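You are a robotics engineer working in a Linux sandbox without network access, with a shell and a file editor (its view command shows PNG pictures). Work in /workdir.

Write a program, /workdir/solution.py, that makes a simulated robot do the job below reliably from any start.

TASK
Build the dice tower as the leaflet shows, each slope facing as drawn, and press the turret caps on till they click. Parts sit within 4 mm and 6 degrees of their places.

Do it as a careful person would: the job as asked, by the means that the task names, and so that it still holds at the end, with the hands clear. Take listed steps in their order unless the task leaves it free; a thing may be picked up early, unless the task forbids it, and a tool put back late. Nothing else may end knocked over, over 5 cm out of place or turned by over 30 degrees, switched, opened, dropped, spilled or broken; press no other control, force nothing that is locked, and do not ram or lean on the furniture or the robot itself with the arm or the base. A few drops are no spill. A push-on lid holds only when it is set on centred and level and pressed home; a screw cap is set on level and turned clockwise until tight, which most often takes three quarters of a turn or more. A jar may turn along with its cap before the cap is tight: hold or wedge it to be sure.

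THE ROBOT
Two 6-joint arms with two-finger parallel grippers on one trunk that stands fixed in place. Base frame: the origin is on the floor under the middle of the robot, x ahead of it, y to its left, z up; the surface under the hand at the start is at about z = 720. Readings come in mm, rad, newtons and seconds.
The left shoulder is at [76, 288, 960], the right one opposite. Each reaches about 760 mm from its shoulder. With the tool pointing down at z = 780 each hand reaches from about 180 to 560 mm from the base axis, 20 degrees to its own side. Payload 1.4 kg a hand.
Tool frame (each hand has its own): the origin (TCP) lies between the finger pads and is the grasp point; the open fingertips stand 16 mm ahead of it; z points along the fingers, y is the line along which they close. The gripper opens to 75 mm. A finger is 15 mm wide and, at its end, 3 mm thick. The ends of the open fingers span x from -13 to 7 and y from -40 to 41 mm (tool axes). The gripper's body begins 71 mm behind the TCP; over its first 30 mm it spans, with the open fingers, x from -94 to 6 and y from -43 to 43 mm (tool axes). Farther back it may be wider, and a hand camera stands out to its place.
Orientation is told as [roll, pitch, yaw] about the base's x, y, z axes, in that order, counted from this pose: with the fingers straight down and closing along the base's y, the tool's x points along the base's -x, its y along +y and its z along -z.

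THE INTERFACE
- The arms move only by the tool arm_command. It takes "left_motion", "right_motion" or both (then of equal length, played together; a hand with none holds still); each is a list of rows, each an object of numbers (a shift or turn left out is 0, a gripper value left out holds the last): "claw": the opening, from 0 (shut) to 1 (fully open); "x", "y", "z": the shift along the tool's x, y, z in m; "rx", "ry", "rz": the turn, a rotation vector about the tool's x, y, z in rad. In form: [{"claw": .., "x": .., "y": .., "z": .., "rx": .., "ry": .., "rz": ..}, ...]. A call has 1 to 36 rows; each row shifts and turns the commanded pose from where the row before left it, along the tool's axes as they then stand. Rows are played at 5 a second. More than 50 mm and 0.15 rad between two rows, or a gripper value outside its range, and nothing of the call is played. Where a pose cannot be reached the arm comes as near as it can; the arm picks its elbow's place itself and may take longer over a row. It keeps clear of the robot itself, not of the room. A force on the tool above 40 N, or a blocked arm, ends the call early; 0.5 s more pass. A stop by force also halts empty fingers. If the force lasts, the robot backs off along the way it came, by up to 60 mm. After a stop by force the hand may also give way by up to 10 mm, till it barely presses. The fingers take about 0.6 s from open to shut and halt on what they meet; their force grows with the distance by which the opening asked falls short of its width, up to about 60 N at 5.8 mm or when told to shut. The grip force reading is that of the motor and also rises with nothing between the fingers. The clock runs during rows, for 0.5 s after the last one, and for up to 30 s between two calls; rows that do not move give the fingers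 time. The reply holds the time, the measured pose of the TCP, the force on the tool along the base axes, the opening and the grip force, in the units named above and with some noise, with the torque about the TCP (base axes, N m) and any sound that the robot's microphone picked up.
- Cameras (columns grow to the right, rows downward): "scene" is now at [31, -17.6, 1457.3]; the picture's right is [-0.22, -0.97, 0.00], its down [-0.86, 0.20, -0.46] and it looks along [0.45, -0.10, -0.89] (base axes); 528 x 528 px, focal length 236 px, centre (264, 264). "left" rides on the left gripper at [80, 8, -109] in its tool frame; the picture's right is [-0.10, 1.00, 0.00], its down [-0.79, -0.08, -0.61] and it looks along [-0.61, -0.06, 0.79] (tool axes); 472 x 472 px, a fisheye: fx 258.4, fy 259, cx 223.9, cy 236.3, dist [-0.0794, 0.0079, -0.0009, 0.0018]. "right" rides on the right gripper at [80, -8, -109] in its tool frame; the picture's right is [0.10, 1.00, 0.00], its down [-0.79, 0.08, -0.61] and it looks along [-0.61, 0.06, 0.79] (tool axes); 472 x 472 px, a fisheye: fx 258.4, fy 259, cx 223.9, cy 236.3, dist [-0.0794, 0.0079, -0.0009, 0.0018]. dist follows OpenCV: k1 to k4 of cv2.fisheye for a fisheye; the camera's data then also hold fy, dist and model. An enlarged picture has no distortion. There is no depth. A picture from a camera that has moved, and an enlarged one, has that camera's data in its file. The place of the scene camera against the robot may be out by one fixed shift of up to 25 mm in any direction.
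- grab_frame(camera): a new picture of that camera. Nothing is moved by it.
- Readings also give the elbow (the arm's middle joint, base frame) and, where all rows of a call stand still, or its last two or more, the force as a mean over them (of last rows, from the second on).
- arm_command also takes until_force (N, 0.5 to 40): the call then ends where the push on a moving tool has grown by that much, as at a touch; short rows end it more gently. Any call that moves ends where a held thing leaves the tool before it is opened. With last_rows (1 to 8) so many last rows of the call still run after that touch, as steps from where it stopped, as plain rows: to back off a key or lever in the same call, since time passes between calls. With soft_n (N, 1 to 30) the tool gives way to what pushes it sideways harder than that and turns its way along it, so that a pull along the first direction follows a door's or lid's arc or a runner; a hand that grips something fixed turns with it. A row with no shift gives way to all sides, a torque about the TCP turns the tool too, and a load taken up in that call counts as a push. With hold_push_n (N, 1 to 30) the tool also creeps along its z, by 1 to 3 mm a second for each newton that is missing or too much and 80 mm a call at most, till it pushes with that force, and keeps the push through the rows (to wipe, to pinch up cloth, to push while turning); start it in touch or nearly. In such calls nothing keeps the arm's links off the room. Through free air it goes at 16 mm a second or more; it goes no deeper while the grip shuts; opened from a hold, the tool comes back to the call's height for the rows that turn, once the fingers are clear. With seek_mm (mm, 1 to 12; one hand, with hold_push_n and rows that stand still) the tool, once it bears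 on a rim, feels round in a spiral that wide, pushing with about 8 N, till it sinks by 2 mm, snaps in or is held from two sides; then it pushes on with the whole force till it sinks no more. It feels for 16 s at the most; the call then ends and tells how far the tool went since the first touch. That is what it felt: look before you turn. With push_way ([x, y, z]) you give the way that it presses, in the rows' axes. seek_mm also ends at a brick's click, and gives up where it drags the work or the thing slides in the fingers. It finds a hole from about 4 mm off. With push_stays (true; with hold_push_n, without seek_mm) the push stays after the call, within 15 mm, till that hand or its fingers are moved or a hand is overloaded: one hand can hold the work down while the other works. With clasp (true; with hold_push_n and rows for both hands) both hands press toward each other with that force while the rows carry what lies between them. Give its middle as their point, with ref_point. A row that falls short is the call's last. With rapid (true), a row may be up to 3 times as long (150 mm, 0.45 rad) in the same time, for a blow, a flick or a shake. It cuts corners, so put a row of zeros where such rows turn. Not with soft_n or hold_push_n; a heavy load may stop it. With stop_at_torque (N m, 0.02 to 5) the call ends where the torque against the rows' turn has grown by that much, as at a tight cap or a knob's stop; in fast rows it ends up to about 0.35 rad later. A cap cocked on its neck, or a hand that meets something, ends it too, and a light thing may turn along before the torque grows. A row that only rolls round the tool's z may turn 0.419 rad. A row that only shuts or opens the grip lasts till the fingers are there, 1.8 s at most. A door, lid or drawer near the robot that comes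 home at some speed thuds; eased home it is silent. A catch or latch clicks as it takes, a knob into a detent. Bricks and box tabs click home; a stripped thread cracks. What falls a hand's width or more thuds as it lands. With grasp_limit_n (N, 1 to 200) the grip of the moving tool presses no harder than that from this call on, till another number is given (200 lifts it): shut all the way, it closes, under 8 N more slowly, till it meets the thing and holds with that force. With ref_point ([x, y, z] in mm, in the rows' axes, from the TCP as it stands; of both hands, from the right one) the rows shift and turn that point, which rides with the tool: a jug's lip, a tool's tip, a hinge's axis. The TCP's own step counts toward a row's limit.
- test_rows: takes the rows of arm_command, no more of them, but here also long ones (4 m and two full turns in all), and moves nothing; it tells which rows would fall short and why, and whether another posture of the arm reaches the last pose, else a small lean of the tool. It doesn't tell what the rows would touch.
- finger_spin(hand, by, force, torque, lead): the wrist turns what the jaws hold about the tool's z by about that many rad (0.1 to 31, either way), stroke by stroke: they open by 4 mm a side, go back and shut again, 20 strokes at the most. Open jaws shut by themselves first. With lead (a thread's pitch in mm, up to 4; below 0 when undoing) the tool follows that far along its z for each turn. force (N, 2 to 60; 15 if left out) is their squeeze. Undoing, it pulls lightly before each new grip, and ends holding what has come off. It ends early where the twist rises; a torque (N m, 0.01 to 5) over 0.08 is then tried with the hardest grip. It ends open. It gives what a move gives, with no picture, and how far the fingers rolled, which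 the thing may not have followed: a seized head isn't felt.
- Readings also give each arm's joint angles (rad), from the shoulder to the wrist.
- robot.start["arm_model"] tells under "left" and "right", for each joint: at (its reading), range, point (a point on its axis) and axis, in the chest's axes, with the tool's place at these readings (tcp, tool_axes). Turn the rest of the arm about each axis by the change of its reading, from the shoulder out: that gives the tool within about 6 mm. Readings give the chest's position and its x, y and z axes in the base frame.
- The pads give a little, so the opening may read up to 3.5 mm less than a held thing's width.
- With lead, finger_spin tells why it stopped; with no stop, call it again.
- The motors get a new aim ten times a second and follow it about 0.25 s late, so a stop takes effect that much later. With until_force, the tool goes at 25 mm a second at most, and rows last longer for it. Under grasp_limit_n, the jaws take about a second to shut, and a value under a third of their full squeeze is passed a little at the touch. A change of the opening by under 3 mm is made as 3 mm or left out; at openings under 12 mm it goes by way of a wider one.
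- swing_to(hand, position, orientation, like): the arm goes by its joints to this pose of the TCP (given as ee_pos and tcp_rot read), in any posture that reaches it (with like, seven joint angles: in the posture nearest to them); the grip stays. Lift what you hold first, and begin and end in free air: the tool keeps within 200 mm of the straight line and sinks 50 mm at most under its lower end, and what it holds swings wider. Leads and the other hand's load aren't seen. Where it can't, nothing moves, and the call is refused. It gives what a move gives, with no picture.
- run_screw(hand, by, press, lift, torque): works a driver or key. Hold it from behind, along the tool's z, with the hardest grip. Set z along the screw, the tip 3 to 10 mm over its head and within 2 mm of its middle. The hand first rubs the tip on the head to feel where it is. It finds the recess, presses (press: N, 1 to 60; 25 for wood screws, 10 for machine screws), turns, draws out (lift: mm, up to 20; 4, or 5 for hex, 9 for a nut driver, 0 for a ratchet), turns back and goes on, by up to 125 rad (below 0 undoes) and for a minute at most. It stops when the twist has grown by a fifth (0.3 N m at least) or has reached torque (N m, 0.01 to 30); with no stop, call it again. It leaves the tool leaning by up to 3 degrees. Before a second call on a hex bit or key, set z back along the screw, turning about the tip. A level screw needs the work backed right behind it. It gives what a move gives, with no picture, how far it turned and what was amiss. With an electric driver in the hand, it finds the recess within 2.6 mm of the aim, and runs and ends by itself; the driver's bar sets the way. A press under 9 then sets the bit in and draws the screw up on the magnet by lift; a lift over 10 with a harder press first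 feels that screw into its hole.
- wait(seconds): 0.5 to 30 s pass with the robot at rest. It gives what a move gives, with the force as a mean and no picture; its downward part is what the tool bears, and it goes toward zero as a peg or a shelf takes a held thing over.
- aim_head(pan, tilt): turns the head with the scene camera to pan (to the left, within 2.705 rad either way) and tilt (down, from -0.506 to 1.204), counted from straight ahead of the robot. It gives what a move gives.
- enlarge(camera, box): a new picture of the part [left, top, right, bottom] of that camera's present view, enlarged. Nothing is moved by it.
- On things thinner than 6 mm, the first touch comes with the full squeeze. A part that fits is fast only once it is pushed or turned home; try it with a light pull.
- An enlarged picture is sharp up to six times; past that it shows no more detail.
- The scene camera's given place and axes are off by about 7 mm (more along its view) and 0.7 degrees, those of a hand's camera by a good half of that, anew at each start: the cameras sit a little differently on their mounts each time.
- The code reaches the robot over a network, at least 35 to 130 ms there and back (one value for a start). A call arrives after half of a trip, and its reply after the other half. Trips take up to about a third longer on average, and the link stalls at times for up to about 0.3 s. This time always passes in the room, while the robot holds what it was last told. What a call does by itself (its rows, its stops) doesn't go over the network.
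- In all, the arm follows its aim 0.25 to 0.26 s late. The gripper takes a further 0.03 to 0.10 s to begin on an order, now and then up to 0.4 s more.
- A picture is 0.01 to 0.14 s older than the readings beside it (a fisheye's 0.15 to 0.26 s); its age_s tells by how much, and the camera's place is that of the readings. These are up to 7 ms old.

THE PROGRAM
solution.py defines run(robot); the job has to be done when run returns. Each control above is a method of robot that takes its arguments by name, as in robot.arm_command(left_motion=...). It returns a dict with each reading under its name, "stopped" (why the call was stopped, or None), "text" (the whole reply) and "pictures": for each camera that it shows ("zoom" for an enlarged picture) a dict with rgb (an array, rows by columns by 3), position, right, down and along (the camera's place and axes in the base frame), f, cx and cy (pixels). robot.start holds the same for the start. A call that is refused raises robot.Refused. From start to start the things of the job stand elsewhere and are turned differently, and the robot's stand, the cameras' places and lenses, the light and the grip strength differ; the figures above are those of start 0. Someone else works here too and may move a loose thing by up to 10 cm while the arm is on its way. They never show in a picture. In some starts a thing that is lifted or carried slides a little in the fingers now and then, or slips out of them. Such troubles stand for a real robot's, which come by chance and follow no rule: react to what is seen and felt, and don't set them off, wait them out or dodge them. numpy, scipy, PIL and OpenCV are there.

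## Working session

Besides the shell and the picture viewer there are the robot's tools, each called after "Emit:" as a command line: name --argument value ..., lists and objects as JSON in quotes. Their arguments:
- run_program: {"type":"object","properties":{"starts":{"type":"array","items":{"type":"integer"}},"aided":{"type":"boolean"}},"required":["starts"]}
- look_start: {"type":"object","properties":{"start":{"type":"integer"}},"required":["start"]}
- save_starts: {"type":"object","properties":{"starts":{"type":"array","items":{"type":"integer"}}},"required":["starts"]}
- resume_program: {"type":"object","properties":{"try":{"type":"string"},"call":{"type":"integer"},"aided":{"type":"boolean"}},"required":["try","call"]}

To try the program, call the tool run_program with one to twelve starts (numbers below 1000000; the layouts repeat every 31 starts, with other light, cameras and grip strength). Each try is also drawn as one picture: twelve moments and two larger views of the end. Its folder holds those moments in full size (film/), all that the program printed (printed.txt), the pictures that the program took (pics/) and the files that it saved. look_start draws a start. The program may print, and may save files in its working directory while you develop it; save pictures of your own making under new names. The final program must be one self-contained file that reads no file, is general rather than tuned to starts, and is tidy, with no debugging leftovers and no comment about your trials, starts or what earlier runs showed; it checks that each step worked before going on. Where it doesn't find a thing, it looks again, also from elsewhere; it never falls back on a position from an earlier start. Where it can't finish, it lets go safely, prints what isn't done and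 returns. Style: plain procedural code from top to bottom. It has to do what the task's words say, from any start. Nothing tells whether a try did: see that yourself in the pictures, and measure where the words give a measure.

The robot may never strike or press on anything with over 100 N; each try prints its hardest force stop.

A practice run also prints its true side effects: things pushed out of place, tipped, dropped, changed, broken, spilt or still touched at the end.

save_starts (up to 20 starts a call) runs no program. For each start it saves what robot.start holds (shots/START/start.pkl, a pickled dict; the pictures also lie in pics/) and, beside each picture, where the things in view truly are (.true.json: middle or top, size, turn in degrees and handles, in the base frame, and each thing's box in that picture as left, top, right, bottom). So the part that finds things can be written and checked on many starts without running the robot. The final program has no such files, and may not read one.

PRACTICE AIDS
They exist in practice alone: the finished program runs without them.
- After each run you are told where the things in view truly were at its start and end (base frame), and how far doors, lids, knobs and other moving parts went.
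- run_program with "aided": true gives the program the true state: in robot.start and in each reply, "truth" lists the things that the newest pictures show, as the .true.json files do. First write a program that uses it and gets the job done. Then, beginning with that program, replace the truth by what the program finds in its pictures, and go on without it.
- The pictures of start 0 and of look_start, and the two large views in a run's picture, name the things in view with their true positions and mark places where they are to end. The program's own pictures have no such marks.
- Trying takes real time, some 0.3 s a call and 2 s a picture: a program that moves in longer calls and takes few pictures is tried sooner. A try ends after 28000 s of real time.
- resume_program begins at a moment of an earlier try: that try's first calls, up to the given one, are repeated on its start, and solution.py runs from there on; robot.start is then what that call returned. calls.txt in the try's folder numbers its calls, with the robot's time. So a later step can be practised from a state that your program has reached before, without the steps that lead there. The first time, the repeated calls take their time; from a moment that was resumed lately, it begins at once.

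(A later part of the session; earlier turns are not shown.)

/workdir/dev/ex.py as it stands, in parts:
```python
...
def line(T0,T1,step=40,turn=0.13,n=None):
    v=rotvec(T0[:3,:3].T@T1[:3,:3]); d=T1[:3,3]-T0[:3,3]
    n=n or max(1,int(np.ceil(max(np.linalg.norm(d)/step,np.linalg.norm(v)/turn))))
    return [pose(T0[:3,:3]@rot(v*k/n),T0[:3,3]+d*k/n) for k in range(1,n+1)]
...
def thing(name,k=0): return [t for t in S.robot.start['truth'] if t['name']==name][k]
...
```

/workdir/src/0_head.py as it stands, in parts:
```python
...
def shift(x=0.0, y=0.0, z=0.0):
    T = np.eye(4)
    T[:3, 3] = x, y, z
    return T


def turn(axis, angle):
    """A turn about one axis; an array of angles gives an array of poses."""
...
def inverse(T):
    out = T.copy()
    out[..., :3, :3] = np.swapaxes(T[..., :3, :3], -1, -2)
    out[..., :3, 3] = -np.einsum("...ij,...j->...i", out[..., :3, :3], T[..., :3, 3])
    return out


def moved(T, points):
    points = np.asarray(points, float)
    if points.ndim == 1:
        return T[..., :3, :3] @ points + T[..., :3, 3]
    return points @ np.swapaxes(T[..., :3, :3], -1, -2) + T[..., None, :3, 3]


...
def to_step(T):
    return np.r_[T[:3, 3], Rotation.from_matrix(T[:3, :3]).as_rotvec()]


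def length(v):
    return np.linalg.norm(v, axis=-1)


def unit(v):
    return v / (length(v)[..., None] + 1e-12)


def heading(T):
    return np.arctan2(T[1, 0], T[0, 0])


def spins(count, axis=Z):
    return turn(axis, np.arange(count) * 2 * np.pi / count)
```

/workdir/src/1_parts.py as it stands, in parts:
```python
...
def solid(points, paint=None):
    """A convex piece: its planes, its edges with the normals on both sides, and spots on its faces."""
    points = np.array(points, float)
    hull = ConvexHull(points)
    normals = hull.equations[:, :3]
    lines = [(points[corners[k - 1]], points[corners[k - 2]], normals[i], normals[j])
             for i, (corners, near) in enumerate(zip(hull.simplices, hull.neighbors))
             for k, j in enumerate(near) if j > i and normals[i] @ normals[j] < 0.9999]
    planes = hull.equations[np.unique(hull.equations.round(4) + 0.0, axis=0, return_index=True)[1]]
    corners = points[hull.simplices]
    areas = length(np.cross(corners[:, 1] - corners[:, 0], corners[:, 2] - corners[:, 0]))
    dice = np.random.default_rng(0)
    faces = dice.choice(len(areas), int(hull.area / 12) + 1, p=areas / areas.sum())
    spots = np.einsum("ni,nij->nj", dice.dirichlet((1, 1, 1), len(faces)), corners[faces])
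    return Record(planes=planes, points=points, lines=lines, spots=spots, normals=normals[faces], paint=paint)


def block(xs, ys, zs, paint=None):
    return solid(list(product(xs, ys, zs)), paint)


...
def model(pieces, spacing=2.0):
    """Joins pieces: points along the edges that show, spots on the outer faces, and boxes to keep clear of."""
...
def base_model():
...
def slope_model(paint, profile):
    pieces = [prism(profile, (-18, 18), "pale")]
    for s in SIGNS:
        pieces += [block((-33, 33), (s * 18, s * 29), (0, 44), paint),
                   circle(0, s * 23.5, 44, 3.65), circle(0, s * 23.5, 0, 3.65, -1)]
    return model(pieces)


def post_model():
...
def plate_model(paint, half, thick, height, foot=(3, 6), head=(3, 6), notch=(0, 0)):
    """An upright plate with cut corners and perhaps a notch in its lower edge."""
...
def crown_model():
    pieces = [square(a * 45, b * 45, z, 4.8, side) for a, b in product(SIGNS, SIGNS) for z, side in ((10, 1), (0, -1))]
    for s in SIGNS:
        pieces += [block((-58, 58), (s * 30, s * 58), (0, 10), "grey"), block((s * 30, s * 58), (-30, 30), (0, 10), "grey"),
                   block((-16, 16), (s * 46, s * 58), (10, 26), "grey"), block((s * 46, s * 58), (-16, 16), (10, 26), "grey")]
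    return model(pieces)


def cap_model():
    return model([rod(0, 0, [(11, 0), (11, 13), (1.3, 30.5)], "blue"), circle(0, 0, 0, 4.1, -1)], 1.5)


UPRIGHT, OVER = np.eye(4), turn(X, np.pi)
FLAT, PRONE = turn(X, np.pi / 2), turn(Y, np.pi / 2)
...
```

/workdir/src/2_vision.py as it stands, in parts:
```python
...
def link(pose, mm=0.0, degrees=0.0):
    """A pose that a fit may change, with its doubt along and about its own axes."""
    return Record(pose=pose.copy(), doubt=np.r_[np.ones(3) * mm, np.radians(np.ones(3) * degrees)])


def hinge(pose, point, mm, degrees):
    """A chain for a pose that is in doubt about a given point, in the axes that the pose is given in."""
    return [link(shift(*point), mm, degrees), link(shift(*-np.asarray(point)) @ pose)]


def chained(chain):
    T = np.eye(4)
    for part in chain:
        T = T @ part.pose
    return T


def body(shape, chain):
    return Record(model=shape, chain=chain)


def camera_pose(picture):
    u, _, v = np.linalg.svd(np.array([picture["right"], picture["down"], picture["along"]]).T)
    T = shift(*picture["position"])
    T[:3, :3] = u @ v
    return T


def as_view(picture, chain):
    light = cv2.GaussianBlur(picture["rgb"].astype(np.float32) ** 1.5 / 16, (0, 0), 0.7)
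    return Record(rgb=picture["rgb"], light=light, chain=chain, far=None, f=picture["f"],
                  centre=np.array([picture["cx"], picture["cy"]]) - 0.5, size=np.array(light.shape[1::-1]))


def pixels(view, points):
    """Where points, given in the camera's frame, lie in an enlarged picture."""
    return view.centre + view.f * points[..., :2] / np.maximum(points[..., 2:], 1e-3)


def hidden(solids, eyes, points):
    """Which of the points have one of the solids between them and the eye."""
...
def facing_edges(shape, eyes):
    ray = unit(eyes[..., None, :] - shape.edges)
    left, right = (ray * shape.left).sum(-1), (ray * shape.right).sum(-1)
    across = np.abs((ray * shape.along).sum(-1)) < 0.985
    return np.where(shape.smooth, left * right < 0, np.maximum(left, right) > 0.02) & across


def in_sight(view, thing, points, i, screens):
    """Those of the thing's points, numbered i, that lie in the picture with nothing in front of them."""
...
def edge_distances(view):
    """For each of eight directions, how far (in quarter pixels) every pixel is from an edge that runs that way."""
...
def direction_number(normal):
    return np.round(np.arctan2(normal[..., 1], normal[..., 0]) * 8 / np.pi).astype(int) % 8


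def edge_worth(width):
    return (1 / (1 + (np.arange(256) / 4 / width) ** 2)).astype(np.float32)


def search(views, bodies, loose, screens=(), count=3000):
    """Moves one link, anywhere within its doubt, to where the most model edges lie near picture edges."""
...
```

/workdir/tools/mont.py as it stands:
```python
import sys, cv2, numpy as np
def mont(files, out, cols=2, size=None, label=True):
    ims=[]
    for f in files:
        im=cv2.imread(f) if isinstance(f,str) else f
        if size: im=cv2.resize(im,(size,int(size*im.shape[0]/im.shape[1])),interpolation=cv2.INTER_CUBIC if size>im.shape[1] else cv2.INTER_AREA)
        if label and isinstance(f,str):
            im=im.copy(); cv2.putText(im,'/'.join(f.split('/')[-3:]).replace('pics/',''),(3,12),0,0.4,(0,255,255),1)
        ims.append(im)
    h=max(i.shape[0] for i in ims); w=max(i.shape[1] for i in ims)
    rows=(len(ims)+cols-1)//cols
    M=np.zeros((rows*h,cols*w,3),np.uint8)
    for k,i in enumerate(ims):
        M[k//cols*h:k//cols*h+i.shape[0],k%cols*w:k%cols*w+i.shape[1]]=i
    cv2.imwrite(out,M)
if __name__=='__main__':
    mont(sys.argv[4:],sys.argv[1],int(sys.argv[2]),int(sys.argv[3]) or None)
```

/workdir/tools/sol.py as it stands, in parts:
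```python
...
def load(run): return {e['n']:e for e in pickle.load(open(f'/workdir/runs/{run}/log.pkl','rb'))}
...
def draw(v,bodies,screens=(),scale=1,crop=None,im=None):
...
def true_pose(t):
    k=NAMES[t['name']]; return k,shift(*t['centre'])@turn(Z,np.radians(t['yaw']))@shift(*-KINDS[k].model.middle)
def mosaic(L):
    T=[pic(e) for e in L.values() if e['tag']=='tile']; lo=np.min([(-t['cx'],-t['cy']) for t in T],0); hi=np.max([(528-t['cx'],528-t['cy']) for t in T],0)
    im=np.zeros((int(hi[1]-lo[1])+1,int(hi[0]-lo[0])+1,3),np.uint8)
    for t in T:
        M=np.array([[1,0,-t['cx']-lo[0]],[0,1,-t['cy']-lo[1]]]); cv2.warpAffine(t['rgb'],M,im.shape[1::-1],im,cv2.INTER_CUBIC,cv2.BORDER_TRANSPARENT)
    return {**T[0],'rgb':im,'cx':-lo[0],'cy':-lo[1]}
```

View /workdir/v/a.png

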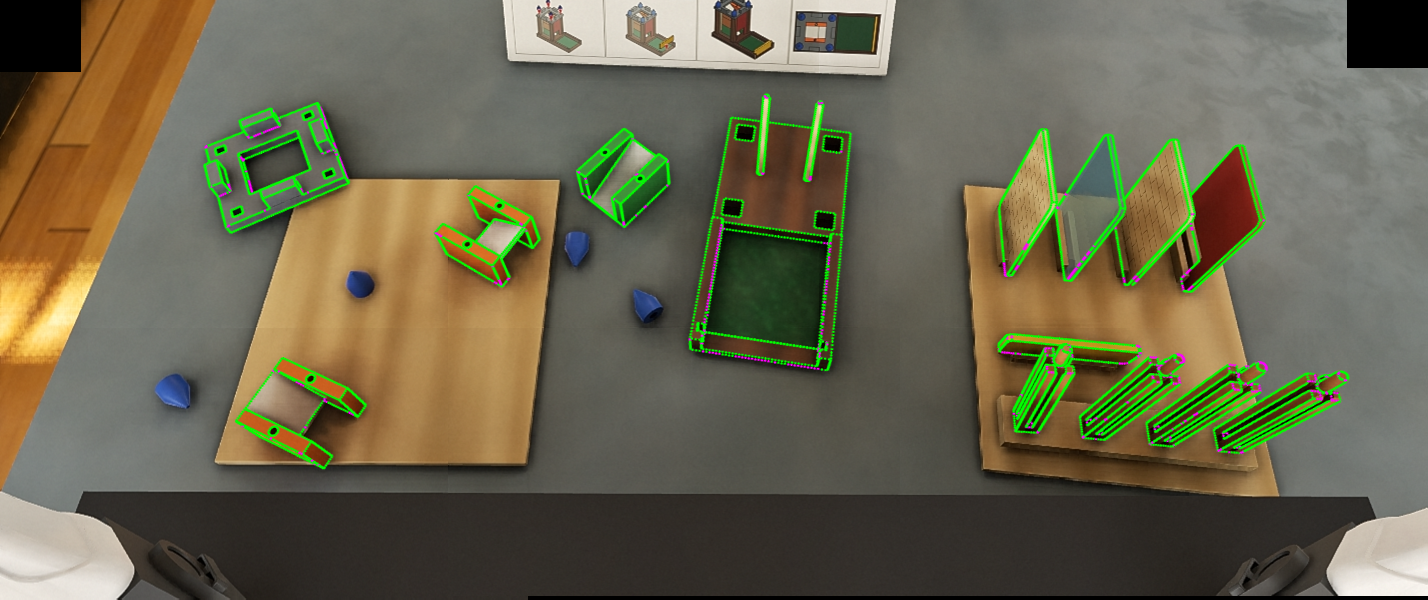

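```bash
cd /workdir; cat > src/3_find.py <<'E'


# ---------------------------------------------------------------- finding things on the table

# Redness, yellowness and log brightness of each paint, and how far the first two may stray.
PAINTS = dict(brown=(0.15, 0.10, -0.6, 0.05), felt=(-0.17, 0.18, -0.8, 0.05), dowel=(0.05, 0.10, 0.5, 0.04),
              green=(-0.28, 0.29, -0.6, 0.08), pale=(0.02, 0.05, 0.3, 0.045), orange=(0.32, 0.18, -0.2, 0.06),
              wood=(0.22, 0.15, -0.6, 0.07), brick=(0.08, 0.13, 0.25, 0.04), red=(0.45, 0.06, -0.6, 0.07),
              glass=(-0.05, 0.02, 0.05, 0.05), grey=(-0.01, 0.01, -0.15, 0.035), yellow=(0.14, 0.30, -0.2, 0.06),
              blue=(-0.09, -0.24, -0.2, 0.09), table=(-0.01, 0.02, 0.0, 0.03), board=(0.09, 0.13, 0.3, 0.04))
PAINT_NUMBER = {name: k for k, name in enumerate(PAINTS)}


def paint_likeness():
    """For each paint, how like it every one of 32 x 32 x 32 colours is."""
    r, g, b = (np.indices((32, 32, 32)).reshape(3, -1) * 8 + 9) / 94
    total = r + g + b
    return np.array([np.exp(-0.5 * (((r - g) / total - red) ** 2 + ((g - b) / total - yellow) ** 2) / stray ** 2
                            - 0.5 * ((np.log(total / 3) - bright) / 0.9) ** 2)
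                     for red, yellow, bright, stray in PAINTS.values()], np.float32)


LIKENESS = paint_likeness()


def colour_numbers(rgb):
    levels = rgb.astype(np.uint16) >> 3
    return levels[..., 0] << 10 | levels[..., 1] << 5 | levels[..., 2]


def likeness(view, points, paints):
    """How like the given paints the picture is where it shows these points of the room."""
    u = np.round(pixels(view, moved(inverse(chained(view.chain)), points))).astype(int).clip(0, view.size - 1)
    return LIKENESS[paints, colour_numbers(view.rgb[u[..., 1], u[..., 0]])]


def paint_numbers(names):
    return np.array([PAINT_NUMBER[name] for name in names], int)


def colour_match(views, thing, screens):
    """How well the faces of a fitted body have the colours that they should, from 0 to 1."""
    shape, pose, found = thing.model, chained(thing.chain), []
    for view in views:
        eye = moved(inverse(pose), chained(view.chain)[:3, 3])
        i = np.flatnonzero((unit(eye - shape.spots[:900]) * shape.normals[:900]).sum(1) > 0.15)
        i = in_sight(view, thing, shape.spots, i, [thing, *screens])
        found += list(likeness(view, moved(pose, shape.spots[i]), paint_numbers(shape.paints[i])))
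    return np.mean(np.minimum(np.array(found) * 2, 1)) if found else 0.0


def map_table(view):
    """Notes the outlines of the table, of the boards on it and of the leaflet's foot."""
    grid = np.stack(np.meshgrid(np.arange(170, 900, 4), np.arange(-700, 700, 4), [TABLE], indexing="ij"), -1)[:, :, 0]
    u = np.round(pixels(view, moved(inverse(chained(view.chain)), grid))).astype(int).clip(0, view.size - 1)
    bright = view.rgb[u[..., 1], u[..., 0]].mean(-1)
    grey, wooden = (likeness(view, grid, PAINT_NUMBER[name]) for name in ("table", "board"))
    usual = np.median(bright[grey > 0.3])

    def patches(mask):
        mask = cv2.morphologyEx(mask.astype(np.uint8), cv2.MORPH_OPEN, np.ones((3, 3), np.uint8))
        count, labels = cv2.connectedComponents(mask, connectivity=4)
        return sorted((grid[labels == k][:, :2].astype(np.float32) for k in range(1, count)), key=len, reverse=True)

    plain = (grey > 0.1) & (bright > 0.65 * usual) & (bright < 1.4 * usual)
    world.table = cv2.convexHull(np.vstack([patch for patch in patches(plain) if len(patch) > 800]))
    within = depth_inside(world.table, grid) > 0
    world.boards = [cv2.boxPoints(cv2.minAreaRect(patch)) for patch in patches(within & (wooden > 0.3)) if len(patch) > 500]
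    world.leaflet = []
    for patch in patches((bright > 1.55 * usual) & (wooden < 0.2) & (grid[..., 0] > 600))[:1]:
        low, high = np.percentile(patch[:, 1], (1, 99))
        foot = [patch[np.abs(patch[:, 1] - y) < 25, 0].min(initial=900) for y in (low + 60, high - 60)]
        angle = np.arctan2(foot[0] - foot[1], high - low - 120)
        pose = shift(np.mean(foot), (low + high) / 2, TABLE) @ turn(Z, angle)
        world.leaflet = [(pose, np.array([[(0, -175, 0), (150, 175, 240)]]))]


def depth_inside(polygon, points):
    """How far inside a convex outline the points are; outside it is below zero."""
    sides = ConvexHull(polygon.reshape(-1, 2)).equations
    return -(points[..., :2] @ sides[:, :2].T + sides[:, 2]).max(-1)


def ground(points):
    on_board = np.zeros(np.shape(points)[:-1], bool)
    for board in world.boards:
        on_board |= depth_inside(board, points) > 0
    return TABLE + BOARD * on_board


def resting(kind, rest):
    """The pose of a part that rests in this way with its middle over the origin."""
    shape = KINDS[kind].model
    x, y, _ = moved(rest, shape.middle)
    return shift(-x, -y, -moved(rest, shape.corners)[:, 2].min()) @ rest


def scan(view, kind, rest, places, screens):
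    """Tries a resting part at each place with every heading; gives the best score and pose for each place."""
    shape, camera, lying = KINDS[kind].model, chained(view.chain), resting(kind, rest)
    folds = KINDS[kind].folds if abs(rest[2, 2]) > 0.99 else 1
    count = int(np.ceil(1.3 * length(moved(lying, shape.corners)[:, :2]).max() / folds))
    poses = turn(Z, np.arange(count) * 2 * np.pi / folds / count) @ lying
    centre = places.mean(0)
    eyes = moved(inverse(shift(*centre) @ poses), camera[:3, 3])

    def template(points, facing, most):
        order = np.random.default_rng(0).permutation(len(points))
        i = order[np.argsort(~facing[:, order], axis=1, kind="stable")[:, :most]]
        room = moved(poses, points[i]) + centre
        clear = np.take_along_axis(facing, i, 1).ravel() & ~hidden(shape.solids, eyes.repeat(i.shape[1], 0), points[i].reshape(-1, 3))
        for screen in screens:
            into = inverse(chained(screen.chain))
            clear &= ~hidden(screen.model.solids, moved(into, camera[:3, 3]), moved(into, room.reshape(-1, 3)))
        clear = clear.reshape(i.shape)
        return i, moved(inverse(camera), room).astype(np.float32), (clear / np.maximum(clear.sum(1, keepdims=True), most / 3))

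    def lookup(points, offsets):
        p = points[None] + offsets[:, None, None]
        scale = np.float32(view.f) / p[..., 2]
        return [(p[..., k] * scale + np.float32(view.centre[k] + 0.5)).astype(np.int32).clip(0, view.size[k] - 1) for k in (1, 0)]

    i, edges, edge_share = template(shape.edges, facing_edges(shape, eyes), 110)
    way = pixels(view, edges + shape.along[i] @ np.swapaxes(poses[:, :3, :3], 1, 2) @ camera[:3, :3]) - pixels(view, edges)
    direction = direction_number(way[..., ::-1] * (-1, 1))
    facing = (unit(eyes[:, None] - shape.spots[:300]) * shape.normals[:300]).sum(-1) > 0.15
    j, spots, spot_share = template(shape.spots[:300], facing, 40)
    paints, worth = paint_numbers(shape.paints[:300])[j], edge_worth(2.0 * view.f / length(camera[:3, 3] - centre))
    scores = []
    for offsets in np.array_split(((places - centre) @ camera[:3, :3]).astype(np.float32), len(places) * count // 3000 + 1):
        row, column = lookup(edges, offsets)
        lines = (worth[edge_distances(view)[direction, row, column]] * edge_share).sum(-1)
        row, column = lookup(spots, offsets)
        colours = (np.minimum(2 * LIKENESS[paints, colour_numbers(view.rgb[row, column])], 1) * spot_share).sum(-1)
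        scores.append(lines * (0.15 + colours))
    scores = np.vstack(scores)
    return scores.max(1), poses[scores.argmax(1)]


def candidates(view, kind, rest, places, screens, most):
    """The best separate poses for a resting part among those places that show its paint nearby."""
    shape, lying = KINDS[kind].model, resting(kind, rest)
    spots = moved(spins(4) @ lying, shape.spots[shape.paints == KINDS[kind].paint][:10]).reshape(-1, 3)
    places = places[(likeness(view, places[:, None] + spots, PAINT_NUMBER[KINDS[kind].paint]) > 0.3).mean(1) > 0.2]
    cells, found = np.floor(places[:, :2] / 130), []
    for cell in np.unique(cells, axis=0):
        some = places[(cells == cell).all(1)]
        scores, poses = scan(view, kind, rest, some, screens)
        found += [(scores[k], shift(*some[k]) @ poses[k], some[k]) for k in np.argsort(-scores)[:60]]
    best = []
    for score, pose, place in sorted(found, key=lambda item: -item[0]):
        if len(best) < most and all(length(place - other) > 9 for _, _, other in best):
            best.append((score, pose, place))
    return [(score, pose) for score, pose, _ in best]


def refine(views, kind, pose, mm, degrees, screens=()):
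    """Fits one part near a pose; gives the fitted pose and its quality from 0 to 1."""
    shape = KINDS[kind].model
    part = body(shape, hinge(pose, moved(pose, shape.middle), mm, degrees))
    search(views, [part], part.chain[0], screens)
    fit(views, [part], screens, (4, 3, 2, 2))
    return chained(part.chain), part.agree * min(part.count / 25, 1) * (0.4 + 0.6 * colour_match(views, part, screens))


def overlap(kind, pose, things):
    """The share of a part that would lie within one of the things."""
    spots = moved(pose, KINDS[kind].model.spots[:150])
    return max([np.mean(box_distances(spots, thing.pose, KINDS[thing.kind].model.boxes) < 1.5) for thing in things], default=0)


def box_distances(points, pose, boxes):
    local = moved(inverse(pose), points)[..., None, :]
    beyond = np.maximum(boxes[:, 0] - local, local - boxes[:, 1])
    return (length(np.maximum(beyond, 0)) + np.minimum(beyond.max(-1), 0)).min(-1)


def as_screens(things):
    return [body(KINDS[thing.kind].model, [link(thing.pose)]) for thing in things]


def find_parts(view, kind, wanted, rests, known):
    """Looks over the whole table for so many parts of a kind, besides the things that are known."""
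    places = np.stack(np.meshgrid(np.arange(190, 810, 5.0), np.arange(-680, 680, 5.0), [0.0]), -1).reshape(-1, 3)
    places[:, 2] = ground(places)
    places = places[depth_inside(world.table, places) > -15]
    for pose, boxes in world.leaflet:
        places = places[box_distances(places + UP, pose, boxes) > 0]
    screens, found = as_screens(known), []
    tried = [item for rest in rests for item in candidates(view, kind, rest, places, screens, 3 * wanted + 2)]
    tried.sort(key=lambda item: -item[0])
    fitted = [refine([view], kind, pose, (2.5, 2.5, 2), (3, 3, 3), screens) for _, pose in tried[:4 * wanted + 2 * len(rests)]]
    for pose, quality in sorted(fitted, key=lambda item: -item[1]):
        if len(found) < wanted and quality > 0.6 and overlap(kind, pose, known + found) < 0.25:
            found.append(Record(kind=kind, pose=pose, quality=quality, seat=None))
    find_parts.log = fitted
    return found
E
cat > /tmp/c2.py <<'E'
import sys; sys.path.insert(0,'/workdir/tools')
from sol import *
ims=[]
for st in map(int,sys.argv[1:]):
    L=load(f'012_start{st}'); p=mosaic(L); cam=hinge(camera_pose(p),[450,0,720],14,0.8); v=as_view(p,cam)
    T=[true_pose(t) for t in L[0]['r']['truth']]; B=[body(KINDS[k].model,[link(P)]) for k,P in T if k=='base']
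    search([v],B,cam[0],count=9000); fit([v],B); cam[0].doubt[:]=0
    t0=time.time(); map_table(v); known=[]; out=[]
    for kind,n in dict(base=1,post=4,crown=1,chute=2,ramp=1,gate=1,window=1,wall=2,fence=1,cap=4).items():
        t1=time.time(); f=find_parts(v,kind,n,KINDS[kind].rests if kind=='cap' else [UPRIGHT],known); known+=f; m=KINDS[kind].model.middle
        err=[min([length(moved(P,m)-moved(x.pose,m)) for x in f],default=99) for k,P in T if k==kind]
        ang=[min([np.degrees(length(to_step(inverse(P@S)@x.pose)[3:])) for x in f for S in spins(KINDS[kind].folds)],default=99) for k,P in T if k==kind!='cap']
        rest=max([q for P,q in find_parts.log if all(length(moved(P,m)-moved(x.pose,m))>12 for x in f)],default=0)
        out.append(f'{kind}{len(f)} q{min([x.quality for x in f],default=0):.2f}/{rest:.2f} e{max(err):.0f},{max(ang,default=0):.0f} {time.time()-t1:.1f}s')
    print(st,' | '.join(out)); im=draw(v,as_screens(known))
    for poly in [world.table]+world.boards+[moved(P,[(0,-175,0),(0,175,0),(150,175,0),(150,-175,0)])[:,:2] for P,_ in world.leaflet]:
        poly=poly.reshape(-1,2); u=pixels(v,moved(inverse(chained(cam)),np.c_[poly,np.full(len(poly),722)])); cv2.polylines(im,[u.astype(np.int32)],True,(0,255,255),2)
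    ims.append(im[100:850])
mont(ims,'v/a.png',2,780)
E
python3 /tmp/c2.py 0 2 3 5
```

```text
0 base1 q0.83/0.53 e0,0 4.1s | post3 q0.61/0.59 e58,3 1.2s | crown1 q0.89/0.38 e6,5 3.9s | chute2 q0.82/0.00 e4,1 1.0s | ramp1 q0.71/0.00 e2,180 0.6s | gate1 q0.66/0.30 e2,1 0.6s | window0 q0.00/0.58 e99,99 4.0s | wall2 q0.78/0.76 e10,1 1.8s | fence1 q0.83/0.72 e6,5 0.7s | cap4 q0.84/0.57 e2,0 1.3s
2 base1 q0.82/0.00 e1,0 5.9s | post4 q0.64/0.56 e53,1 1.3s | crown1 q0.82/0.00 e2,1 4.1s | chute2 q0.86/0.19 e4,1 1.4s | ramp1 q0.86/0.00 e3,1 0.6s | gate0 q0.00/0.38 e99,99 0.6s | window1 q0.61/0.59 e442,5 3.8s | wall1 q0.86/0.50 e111,1 2.1s | fence1 q0.83/0.61 e8,4 0.6s | cap4 q0.77/0.67 e1,0 1.3s
3 base1 q0.79/0.46 e0,0 6.5s | post2 q0.62/0.58 e112,7 1.3s | crown1 q0.87/0.00 e9,5 4.0s | chute1 q0.92/0.47 e213,173 1.1s | ramp1 q0.89/0.32 e3,0 0.7s | gate1 q0.75/0.56 e12,1 0.5s | window1 q0.83/0.64 e8,1 3.7s | wall2 q0.88/0.85 e103,1 1.5s | fence1 q0.70/0.49 e1,4 0.5s | cap4 q0.72/0.60 e3,0 1.3s
5 base1 q0.86/0.00 e0,0 6.7s | post1 q0.60/0.57 e164,35 1.2s | crown1 q0.89/0.42 e3,1 3.6s | chute2 q0.86/0.00 e3,0 0.9s | ramp1 q0.88/0.00 e4,0 0.6s | gate1 q0.77/0.70 e3,1 0.5s | window1 q0.90/0.69 e2,1 3.4s | wall2 q0.89/0.69 e3,1 1.6s | fence1 q0.70/0.54 e3,4 0.5s | cap4 q0.62/0.57 e2,0 1.1s
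```

View /workdir/v/a.png

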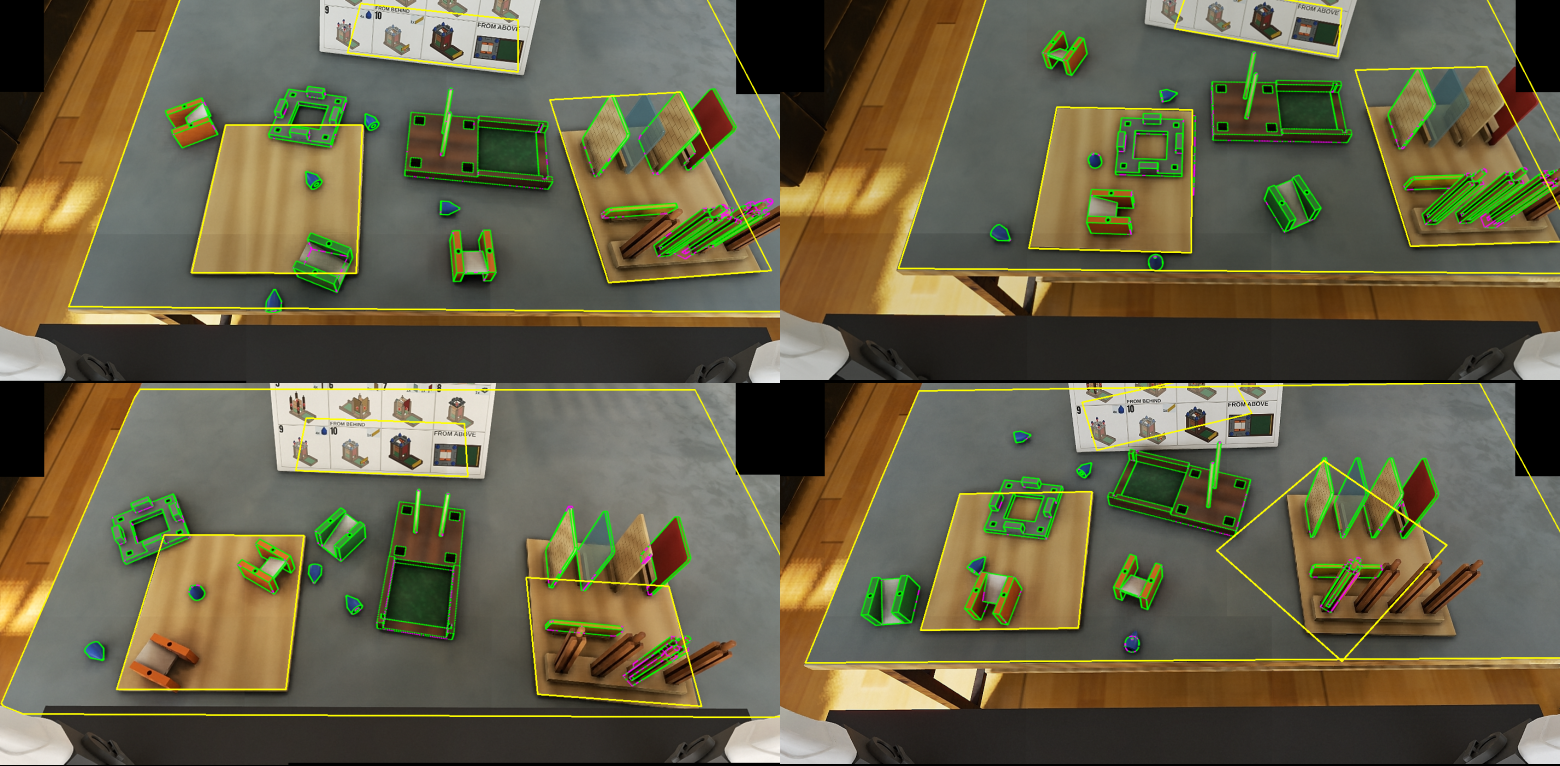

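```bash
cd /workdir; cat > /tmp/c3.py <<'E'
import sys; sys.path.insert(0,'/workdir/tools')
from sol import *
ims=[]
for st,z in ((8,728),(5,728),(5,742)):
    L=load(f'012_start{st}'); p=mosaic(L); cam=hinge(camera_pose(p),[450,0,720],14,0.8); v=as_view(p,cam)
    T=[true_pose(t) for t in L[0]['r']['truth'] if 'cap' not in t['name']]; B=[body(KINDS[k].model,hinge(P,moved(P,KINDS[k].model.middle),0.5,0.5)) for k,P in T]
    search([v],B,cam[0],count=9000); fit([v],B)
    P=np.array([P[:3,3] for k,P in T if k=='post']); R=shift(*P.mean(0))@turn(Z,heading([P for k,P in T if k=='gate'][0])); R[2,3]=z
    print([(k,moved(inverse(R),P[:3,3]).round(1)[:2].tolist()) for k,P in T if k in('post','wall','window','gate','fence')])
    g=np.stack(np.meshgrid(np.arange(260,-60,-.5),np.arange(140,-140,-.5),[0],indexing='ij'),-1)[:,:,0]; u=pixels(v,moved(inverse(chained(cam))@R,g)).astype(np.float32)
    im=cv2.remap(np.ascontiguousarray(v.rgb[...,::-1]),u[...,0],u[...,1],cv2.INTER_CUBIC)
    for x in range(-40,260,20): cv2.line(im,(0,(260-x)*2),(25,(260-x)*2),(0,255,255)); cv2.putText(im,str(x),(25,(260-x)*2+4),0,.4,(0,255,255))
    for y in range(-120,140,20): cv2.line(im,((140-y)*2,600),((140-y)*2,625),(0,255,255)); cv2.putText(im,str(y),((140-y)*2-12,637),0,.35,(0,255,255))
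    ims.append(im)
mont(ims,'v/a.png',3)
E
python3 /tmp/c3.py
```

```text
[('post', [-0.7, 82.5]), ('post', [0.3, 27.5]), ('post', [0.2, -27.5]), ('post', [0.2, -82.5]), ('wall', [179.3, 82.6]), ('wall', [180.2, -26.4]), ('gate', [180.2, -81.4]), ('window', [180.3, 27.7]), ('fence', [65.0, 42.6])]
[('post', [0.3, 82.5]), ('post', [0.3, 27.5]), ('post', [0.2, -27.5]), ('post', [-0.8, -82.5]), ('wall', [180.4, 81.7]), ('wall', [180.3, -28.4]), ('gate', [179.2, -83.4]), ('window', [180.3, 26.7]), ('fence', [65.0, 42.6])]
[('post', [0.3, 82.5]), ('post', [0.3, 27.5]), ('post', [0.2, -27.5]), ('post', [-0.8, -82.5]), ('wall', [180.4, 81.7]), ('wall', [180.3, -28.4]), ('gate', [179.2, -83.4]), ('window', [180.3, 26.7]), ('fence', [65.0, 42.6])]
```

View /workdir/v/a.png

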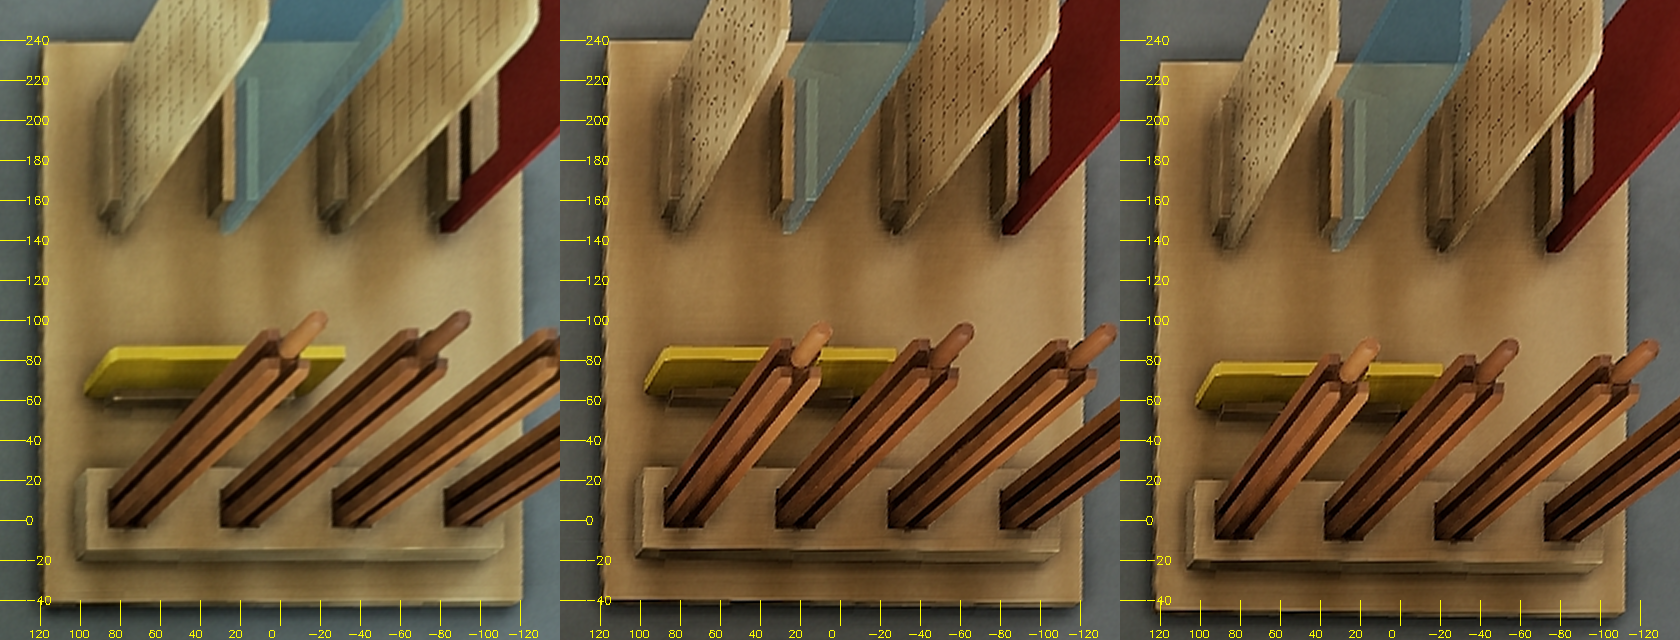

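```bash
cd /workdir; python3 - <<'E'
import re
s=open('src/1_parts.py').read()
s=s[:s.index('UPRIGHT, OVER')]+'''def rack_model(stock):
    pieces = [block((-40, 240), (-120, 120), (0, BOARD), "board"), block((-20, 20), (-102.5, 102.5), (BOARD, 22), "board")]
    return model(pieces + [solid(moved(pose, piece.points), piece.paint)
                           for kind, pose in stock for piece in KINDS[kind].model.solids], 5.0)


def kind_of(shape, paint, folds=1, rests=(), lookalikes=()):
    """folds: how many turns about its z look the same; rests: how it may lie other than upright;
    lookalikes: turns about its middle that leave its outline much the same."""
    about = shift(*shape.middle)
    return Record(model=shape, paint=paint, folds=folds, rests=[np.eye(4), *rests],
                  lookalikes=[about @ flip @ inverse(about) for flip in lookalikes])


OVER, BACKWARD, FLAT, PRONE = turn(X, np.pi), turn(Z, np.pi), turn(X, np.pi / 2), turn(Y, np.pi / 2)
TUMBLED, FLIPS = [OVER, FLAT, inverse(FLAT), PRONE, inverse(PRONE)], [BACKWARD, OVER, BACKWARD @ OVER]
KINDS = dict(
    base=kind_of(base_model(), "brown"),
    ramp=kind_of(slope_model("green", [(-33, 0), (-33, 36), (33, 1), (33, 0)]), "green", 1, TUMBLED, FLIPS),
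    chute=kind_of(slope_model("orange", [(-33, 43.5), (8, 20), (5.5, 15.7), (-33, 37.8)]), "orange", 1, TUMBLED, FLIPS),
    post=kind_of(post_model(), "wood", 4, [PRONE], [OVER]),
    wall=kind_of(plate_model("brick", 40, 4, 133), "brick", 2, [FLAT]),
    window=kind_of(plate_model("glass", 40, 4, 133), "glass", 2, [FLAT]),
    gate=kind_of(plate_model("red", 40, 4, 133, notch=(24, 36)), "red", 2, [FLAT], [OVER]),
    crown=kind_of(crown_model(), "grey", 4, [OVER]),
    cap=kind_of(cap_model(), "blue", 24, [PRONE, turn(Y, 2.08)]),
    fence=kind_of(plate_model("yellow", 56.5, 6, 34, (3, 4), (3, 4)), "yellow", 2, [FLAT]))

PANELS = ("wall", "window", "gate")
STOCK = ([("post", shift(0, y, BOARD)) for y in (82.5, 27.5, -27.5, -82.5)]
         + [("wall", shift(180, y, BOARD)) for y in (82.5, 27.5, -27.5, -82.5)]
         + [("fence", shift(65, 42.5, BOARD) @ turn(Z, np.pi / 2))])
KINDS.update(rack=kind_of(rack_model([]), "board"), full_rack=kind_of(rack_model(STOCK), "board"),
             leaflet=kind_of(model([block((0, 160), (-200, 200), (0, 250), "pale")], 50), "pale"))
'''
s=s.replace("int(hull.area / 12) + 1","int(hull.area / 16) + 1")
open('src/1_parts.py','w').write(s)
s=open('src/3_find.py').read()
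a=s.index('def map_table'); b=s.index('def depth_inside')
s=s[:a]+'''def map_table(view):
    """Notes the outlines of the table and of the boards on it, and where the leaflet stands."""
    grid = np.stack(np.meshgrid(np.arange(170, 900, 4), np.arange(-700, 700, 4), [TABLE + 4], indexing="ij"), -1)[:, :, 0]
    u = np.round(pixels(view, moved(inverse(chained(view.chain)), grid))).astype(int).clip(0, view.size - 1)
    bright = view.rgb[u[..., 1], u[..., 0]].mean(-1)
    grey, wooden = (likeness(view, grid, PAINT_NUMBER[name]) for name in ("table", "board"))
    bright /= np.median(bright[grey > 0.3])

    def patches(mask, least):
        mask = cv2.morphologyEx(mask.astype(np.uint8), cv2.MORPH_OPEN, np.ones((3, 3), np.uint8))
        _, labels, stats, _ = cv2.connectedComponentsWithStats(mask, connectivity=4)
        return [grid[labels == k][:, :2].astype(np.float32) for k in np.flatnonzero(stats[:, 4] > least) if k]

    world.table = cv2.convexHull(np.vstack(patches((grey > 0.1) & (bright > 0.68) & (bright < 1.4), 800)))
    world.boards = [moved(rack.pose, list(product((-40, 240), (-120, 120), [0])))[:, :2] for rack in all_of("rack")]
    if world.boards:
        wooden_top = (wooden > 0.3) & (depth_inside(world.table, grid) > 0) & (depth_inside(world.boards[0], grid) < -90)
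        world.boards += [cv2.boxPoints(cv2.minAreaRect(patch)) for patch in patches(wooden_top, 800)]
    paper = patches((bright > 1.4) & (likeness(view, grid, PAINT_NUMBER["paper"]) > 0.1) & (grid[..., 0] > 600), 300)
    if paper:
        rim = cv2.convexHull(np.vstack(paper))[:, 0]
        sides = np.roll(rim, -1, 0) - rim
        k = sides[:, 1].argmin()
        pose = shift(*rim[k] + sides[k] / 2, TABLE) @ turn(Z, np.arctan2(sides[k, 0], -sides[k, 1]))
        world.things = [thing for thing in world.things if thing.kind != "leaflet"] + [new_thing("leaflet", pose)]


def new_thing(kind, pose):
    """seat is where a part sits on the base, once it is built in."""
    return Record(kind=kind, pose=pose, seat=None, failures=0)


def all_of(kind):
    return [thing for thing in world.things if thing.kind == kind]


'''+s[b:]
s=s.replace("board=(0.09, 0.13, 0.3, 0.04))","board=(0.09, 0.13, 0.3, 0.04),\n              paper=(0.0, 0.01, 0.7, 0.03))")
s=s.replace("def scan(view, kind, rest, places, screens):","def scan(view, kind, rest, places, step, screens):")
s=s.replace("int(np.ceil(1.3 * length(moved(lying, shape.corners)[:, :2]).max() / folds))","int(np.ceil(6 * length(moved(lying, shape.corners)[:, :2]).max() / step / folds))")
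s=s.replace("edge_worth(2.0 * view.f","edge_worth(0.45 * step * view.f")
s=s.replace("def candidates(view, kind, rest, places, screens, most):","def candidates(view, kind, rest, places, step, screens, most):").replace("scan(view, kind, rest, some, screens)","scan(view, kind, rest, some, step, screens)")
s=s.replace("length(place - other) > 9 for","length(place - other) > 2.2 * step for")
a=s.index('def find_parts')
s=s[:a]+'''def identify(views, kind, pose, mm, degrees, screens=()):
    """Like refine, but also tries the part turned in the ways that look much the same."""
    pose, quality = refine(views, kind, pose, mm, degrees, screens)
    fits = [(pose, quality)] + [refine(views, kind, pose @ flip, 1.5, 1.5, screens) for flip in KINDS[kind].lookalikes]
    return max(fits, key=lambda item: item[1] + 0.06 * (item[0][2, 2] > 0.9))


def find_parts(view, kind, wanted, rests, unsure=2.0):
    """Looks over the whole table for so many parts of a kind, besides the things that are known."""
    step = np.clip(KINDS[kind].model.radius / 14, 4, 9)
    places = np.stack(np.meshgrid(np.arange(180, 810, step), np.arange(-680, 680, step), [0.0]), -1).reshape(-1, 3)
    places[:, 2] = ground(places)
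    places = places[depth_inside(world.table, places) > -15]
    for leaflet in all_of("leaflet"):
        places = places[box_distances(places + UP, leaflet.pose, KINDS["leaflet"].model.boxes) > 0]
    screens, found = as_screens(world.things), []
    tried = [item for rest in rests for item in candidates(view, kind, rest, places, step, screens, 3 * wanted + 2)]
    tried.sort(key=lambda item: -item[0])
    fitted = [identify([view], kind, pose, (0.55 * step, 0.55 * step, unsure), 3, screens)
              for score, pose in tried[:4 * wanted + 2 * len(rests)] if score > 0.5 * tried[0][0]]
    for pose, quality in sorted(fitted, key=lambda item: -item[1]):
        if len(found) < wanted and quality > 0.55 and overlap(kind, pose, world.things + found) < 0.25:
            found.append(new_thing(kind, pose))
    find_parts.log = fitted
    return found


def take_stock(view, rack):
    """Notes the parts that stand in the rack, and tells the panels apart by their colours."""
    for kind, place in STOCK:
        part, others = new_thing(kind, rack.pose @ place), [new_thing(k, rack.pose @ p) for k, p in STOCK if p is not place]
        if kind in PANELS:
            part.kind = max(PANELS, key=lambda panel: colour_match(
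                [view], body(KINDS[panel].model, [link(part.pose)]), as_screens(others)))
        part.pose, _ = refine([view], part.kind, rack.pose, 0, 0) if 0 else (part.pose, 0)
        world.things.append(part)
'''
s=s.replace("        part.pose, _ = refine([view], part.kind, rack.pose, 0, 0) if 0 else (part.pose, 0)\n","")
s=s.replace("for thing in things]\n\n\ndef identify","for thing in things if thing.kind != \"leaflet\"]\n\n\ndef identify")
open('src/3_find.py','w').write(s)
E
cat > /tmp/c2.py <<'E'
import sys; sys.path.insert(0,'/workdir/tools')
from sol import *
ims=[]
for st in map(int,sys.argv[1:]):
    L=load(f'012_start{st}'); p=mosaic(L); cam=hinge(camera_pose(p),[450,0,720],14,0.8); v=as_view(p,cam); world.things=[]
    T=[true_pose(t) for t in L[0]['r']['truth']]; t0=time.time(); map_table(v); out=[]
    for kind in ('base','full_rack'):
        f=find_parts(v,kind,1,[np.eye(4)],12); world.things+=f; out.append(f'{kind} {[round(q,2) for _,q in find_parts.log][:2]} {time.time()-t0:.1f}s'.replace('np.float64',''))
    base,rack=world.things[1:]; P0=[P for k,P in T if k=='base'][0]; out.append(str((base.pose[:3,3]-P0[:3,3]).round(0)))
    cam[0].pose=shift(*(P0[:3,3]-base.pose[:3,3]))@cam[0].pose; cam[0].doubt[:3]=5
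    R=shift(*(rack.pose[:3,3]+P0[:3,3]-base.pose[:3,3])[:2],720)@turn(Z,heading(rack.pose)); base.pose=P0
    B=[body(KINDS['base'].model,[link(P0)]),body(KINDS['full_rack'].model,[link(R,(8,8,0),(0,0,1.5))])]
    search([v],B[:1],cam[0]); search([v],B[1:],B[1].chain[0]); fit([v],B); cam[0].doubt[:]=0; rack.pose=chained(B[1].chain); rack.kind='rack'; map_table(v); take_stock(v,rack)
    out.append(f'{B[1].agree:.2f} '+''.join(t.kind[:2] for t in world.things if t.kind in PANELS)+' e%.0f'%max(min(length(P[:3,3]-t.pose[:3,3]) for t in all_of(k)) for k,P in T if k in('post','wall','gate','window','fence')))
    for kind,n in dict(crown=1,chute=2,ramp=1,cap=4).items():
        t1=time.time(); f=find_parts(v,kind,n,KINDS[kind].rests if kind=='cap' else [np.eye(4)]); world.things+=f; m=KINDS[kind].model.middle
        err=[min([length(moved(P,m)-moved(x.pose,m)) for x in f],default=99) for k,P in T if k==kind]
        ang=[min([np.degrees(length(to_step(inverse(P@S)@x.pose)[3:])) for x in f for S in spins(KINDS[kind].folds)],default=99) for k,P in T if k==kind!='cap']
        rest=max([q for P,q in find_parts.log if all(length(moved(P,m)-moved(x.pose,m))>12 for x in f)],default=0)
        out.append(f'{kind}{len(f)} q{min([q for P,q in find_parts.log for x in f if x.pose is P],default=0):.2f}/{rest:.2f} e{max(err):.0f},{max(ang,default=0):.0f} {time.time()-t1:.1f}s')
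    print(st,' | '.join(out)); im=draw(v,as_screens(world.things)); pickle.dump(world.__dict__,open(f'/workdir/shots/world{st}.pkl','wb'))
    print('   caps',[(*moved(t.pose,[0,0,12])[:2].round().astype(int).tolist(),int(np.degrees(np.arccos(t.pose[2,2])))) for t in all_of('cap')])
    for poly in [world.table]+world.boards+[moved(t.pose,[(0,-200,0),(0,200,0),(150,200,0),(150,-200,0)])[:,:2] for t in all_of('leaflet')]:
        poly=cv2.convexHull(poly.astype(np.float32)).reshape(-1,2); u=pixels(v,moved(inverse(chained(cam)),np.c_[poly,np.full(len(poly),722)])); cv2.polylines(im,[u.astype(np.int32)],True,(0,255,255),2)
    ims.append(im[100:850])
mont(ims,'v/a.png',3,520)
E
python3 /tmp/c2.py 0 1 2 3 4 5 6 7 8 9
```

```text
0 base [(0.84), (0.84)] 1.9s | full_rack [(0.71), (0.72)] 7.8s | [ 10. -17.  20.] | 0.84 wawiwaga e3 | crown1 q0.88/0.47 e4,5 2.9s | chute2 q0.83/0.00 e4,1 2.8s | ramp1 q0.82/0.00 e3,0 1.3s | cap4 q0.82/0.00 e3,0 1.6s
   caps [(373, -80, 85), (548, 53, 89), (422, 149, 89), (219, 188, 89)]
1 base [(0.88), (0.88)] 1.9s | full_rack [(0.73), (0.74)] 8.2s | [ 11. -13.   2.] | 0.86 wawiwaga e3 | crown1 q0.89/0.35 e5,1 2.8s | chute2 q0.88/0.00 e2,1 3.0s | ramp1 q0.88/0.00 e2,1 1.7s | cap4 q0.79/0.65 e2,0 1.4s
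   caps [(311, 18, 85), (421, 188, 85), (427, 122, 90), (339, 161, 89)]
2 base [(0.81), (0.81)] 2.2s | full_rack [(0.7), (0.27)] 8.0s | [ 18. -16.  12.] | 0.80 wawiwaga e4 | crown1 q0.82/0.41 e1,1 2.6s | chute2 q0.88/0.00 e2,1 2.2s | ramp1 q0.89/0.00 e3,1 1.5s | cap4 q0.75/0.59 e3,0 1.2s
   caps [(318, 289, 88), (606, 23, 89), (273, 36, 0), (456, 149, 0)]
3 base [(0.78), (0.78)] 2.2s | full_rack [(0.61), (0.45)] 7.2s | [ 4. -8.  2.] | 0.74 wawiwaga e10 | crown1 q0.86/0.40 e6,5 3.0s | chute2 q0.87/0.00 e2,0 2.2s | ramp1 q0.89/0.42 e1,0 2.1s | cap4 q0.74/0.60 e2,0 1.6s
   caps [(273, 474, 89), (414, 140, 89), (356, 71, 89), (376, 337, 0)]
4 base [(0.74), (0.74)] 2.5s | full_rack [(0.66), (0.66)] 7.5s | [-16. -16.   7.] | 0.81 wawiwaga e2 | crown1 q0.75/0.32 e3,0 3.4s | chute2 q0.80/0.00 e4,0 3.3s | ramp1 q0.88/0.00 e2,180 2.0s | cap4 q0.79/0.60 e4,0 1.7s
   caps [(383, 458, 115), (523, 222, 86), (428, 109, 89), (360, 324, 1)]
5 base [(0.86), (0.86)] 2.7s | full_rack [(0.72), (0.71)] 8.0s | [ 12. -14.   5.] | 0.85 wawiwaga e4 | crown1 q0.91/0.00 e3,1 3.1s | chute2 q0.87/0.00 e3,1 2.7s | ramp1 q0.90/0.00 e3,0 1.0s | cap4 q0.82/0.57 e1,0 1.5s
   caps [(742, 329, 89), (289, 79, 89), (650, 186, 89), (427, 352, 78)]
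6 base [(0.81), (0.81)] 2.0s | full_rack [(0.69), (0.41)] 7.7s | [ 11. -13.  11.] | 0.83 wawiwaga e4 | crown1 q0.90/0.39 e1,1 2.9s | chute2 q0.86/0.44 e2,1 2.0s | ramp1 q0.94/0.00 e5,0 2.0s | cap4 q0.78/0.77 e2,0 1.7s
   caps [(233, 322, 89), (337, 405, 89), (573, 369, 88), (414, 245, 90)]
7 base [(0.86), (0.86)] 2.1s | full_rack [(0.72), (0.71)] 7.5s | [-7.  6.  7.] | 0.83 wawiwaga e2 | crown1 q0.93/0.28 e2,6 2.8s | chute2 q0.87/0.00 e3,0 1.7s | ramp1 q0.89/0.00 e3,0 1.7s | cap4 q0.81/0.52 e4,0 1.6s
   caps [(402, 128, 90), (267, 294, 86), (424, 238, 0), (365, 338, 88)]
8 base [(0.82), (0.81)] 1.5s | full_rack [(0.69), (0.69)] 7.5s | [26.  9. 21.] | 0.83 wawiwaga e1 | crown1 q0.87/0.44 e4,4 2.7s | chute2 q0.82/0.00 e5,1 1.9s | ramp1 q0.90/0.52 e3,1 1.6s | cap4 q0.92/0.63 e5,0 1.3s
   caps [(333, -11, 86), (597, 192, 89), (542, 157, 86), (497, 186, 89)]
9 base [(0.77), (0.77)] 2.5s | full_rack [(0.71), (0.7)] 7.3s | [-26. -17.  -5.] | 0.84 wawiwaga e5 | crown1 q0.85/0.26 e2,0 2.9s | chute2 q0.79/0.48 e4,1 3.0s | ramp1 q0.88/0.37 e7,1 1.9s | cap4 q0.77/0.67 e1,0 1.5s
   caps [(679, 445, 89), (428, 340, 89), (614, 200, 90), (386, 185, 88)]
```

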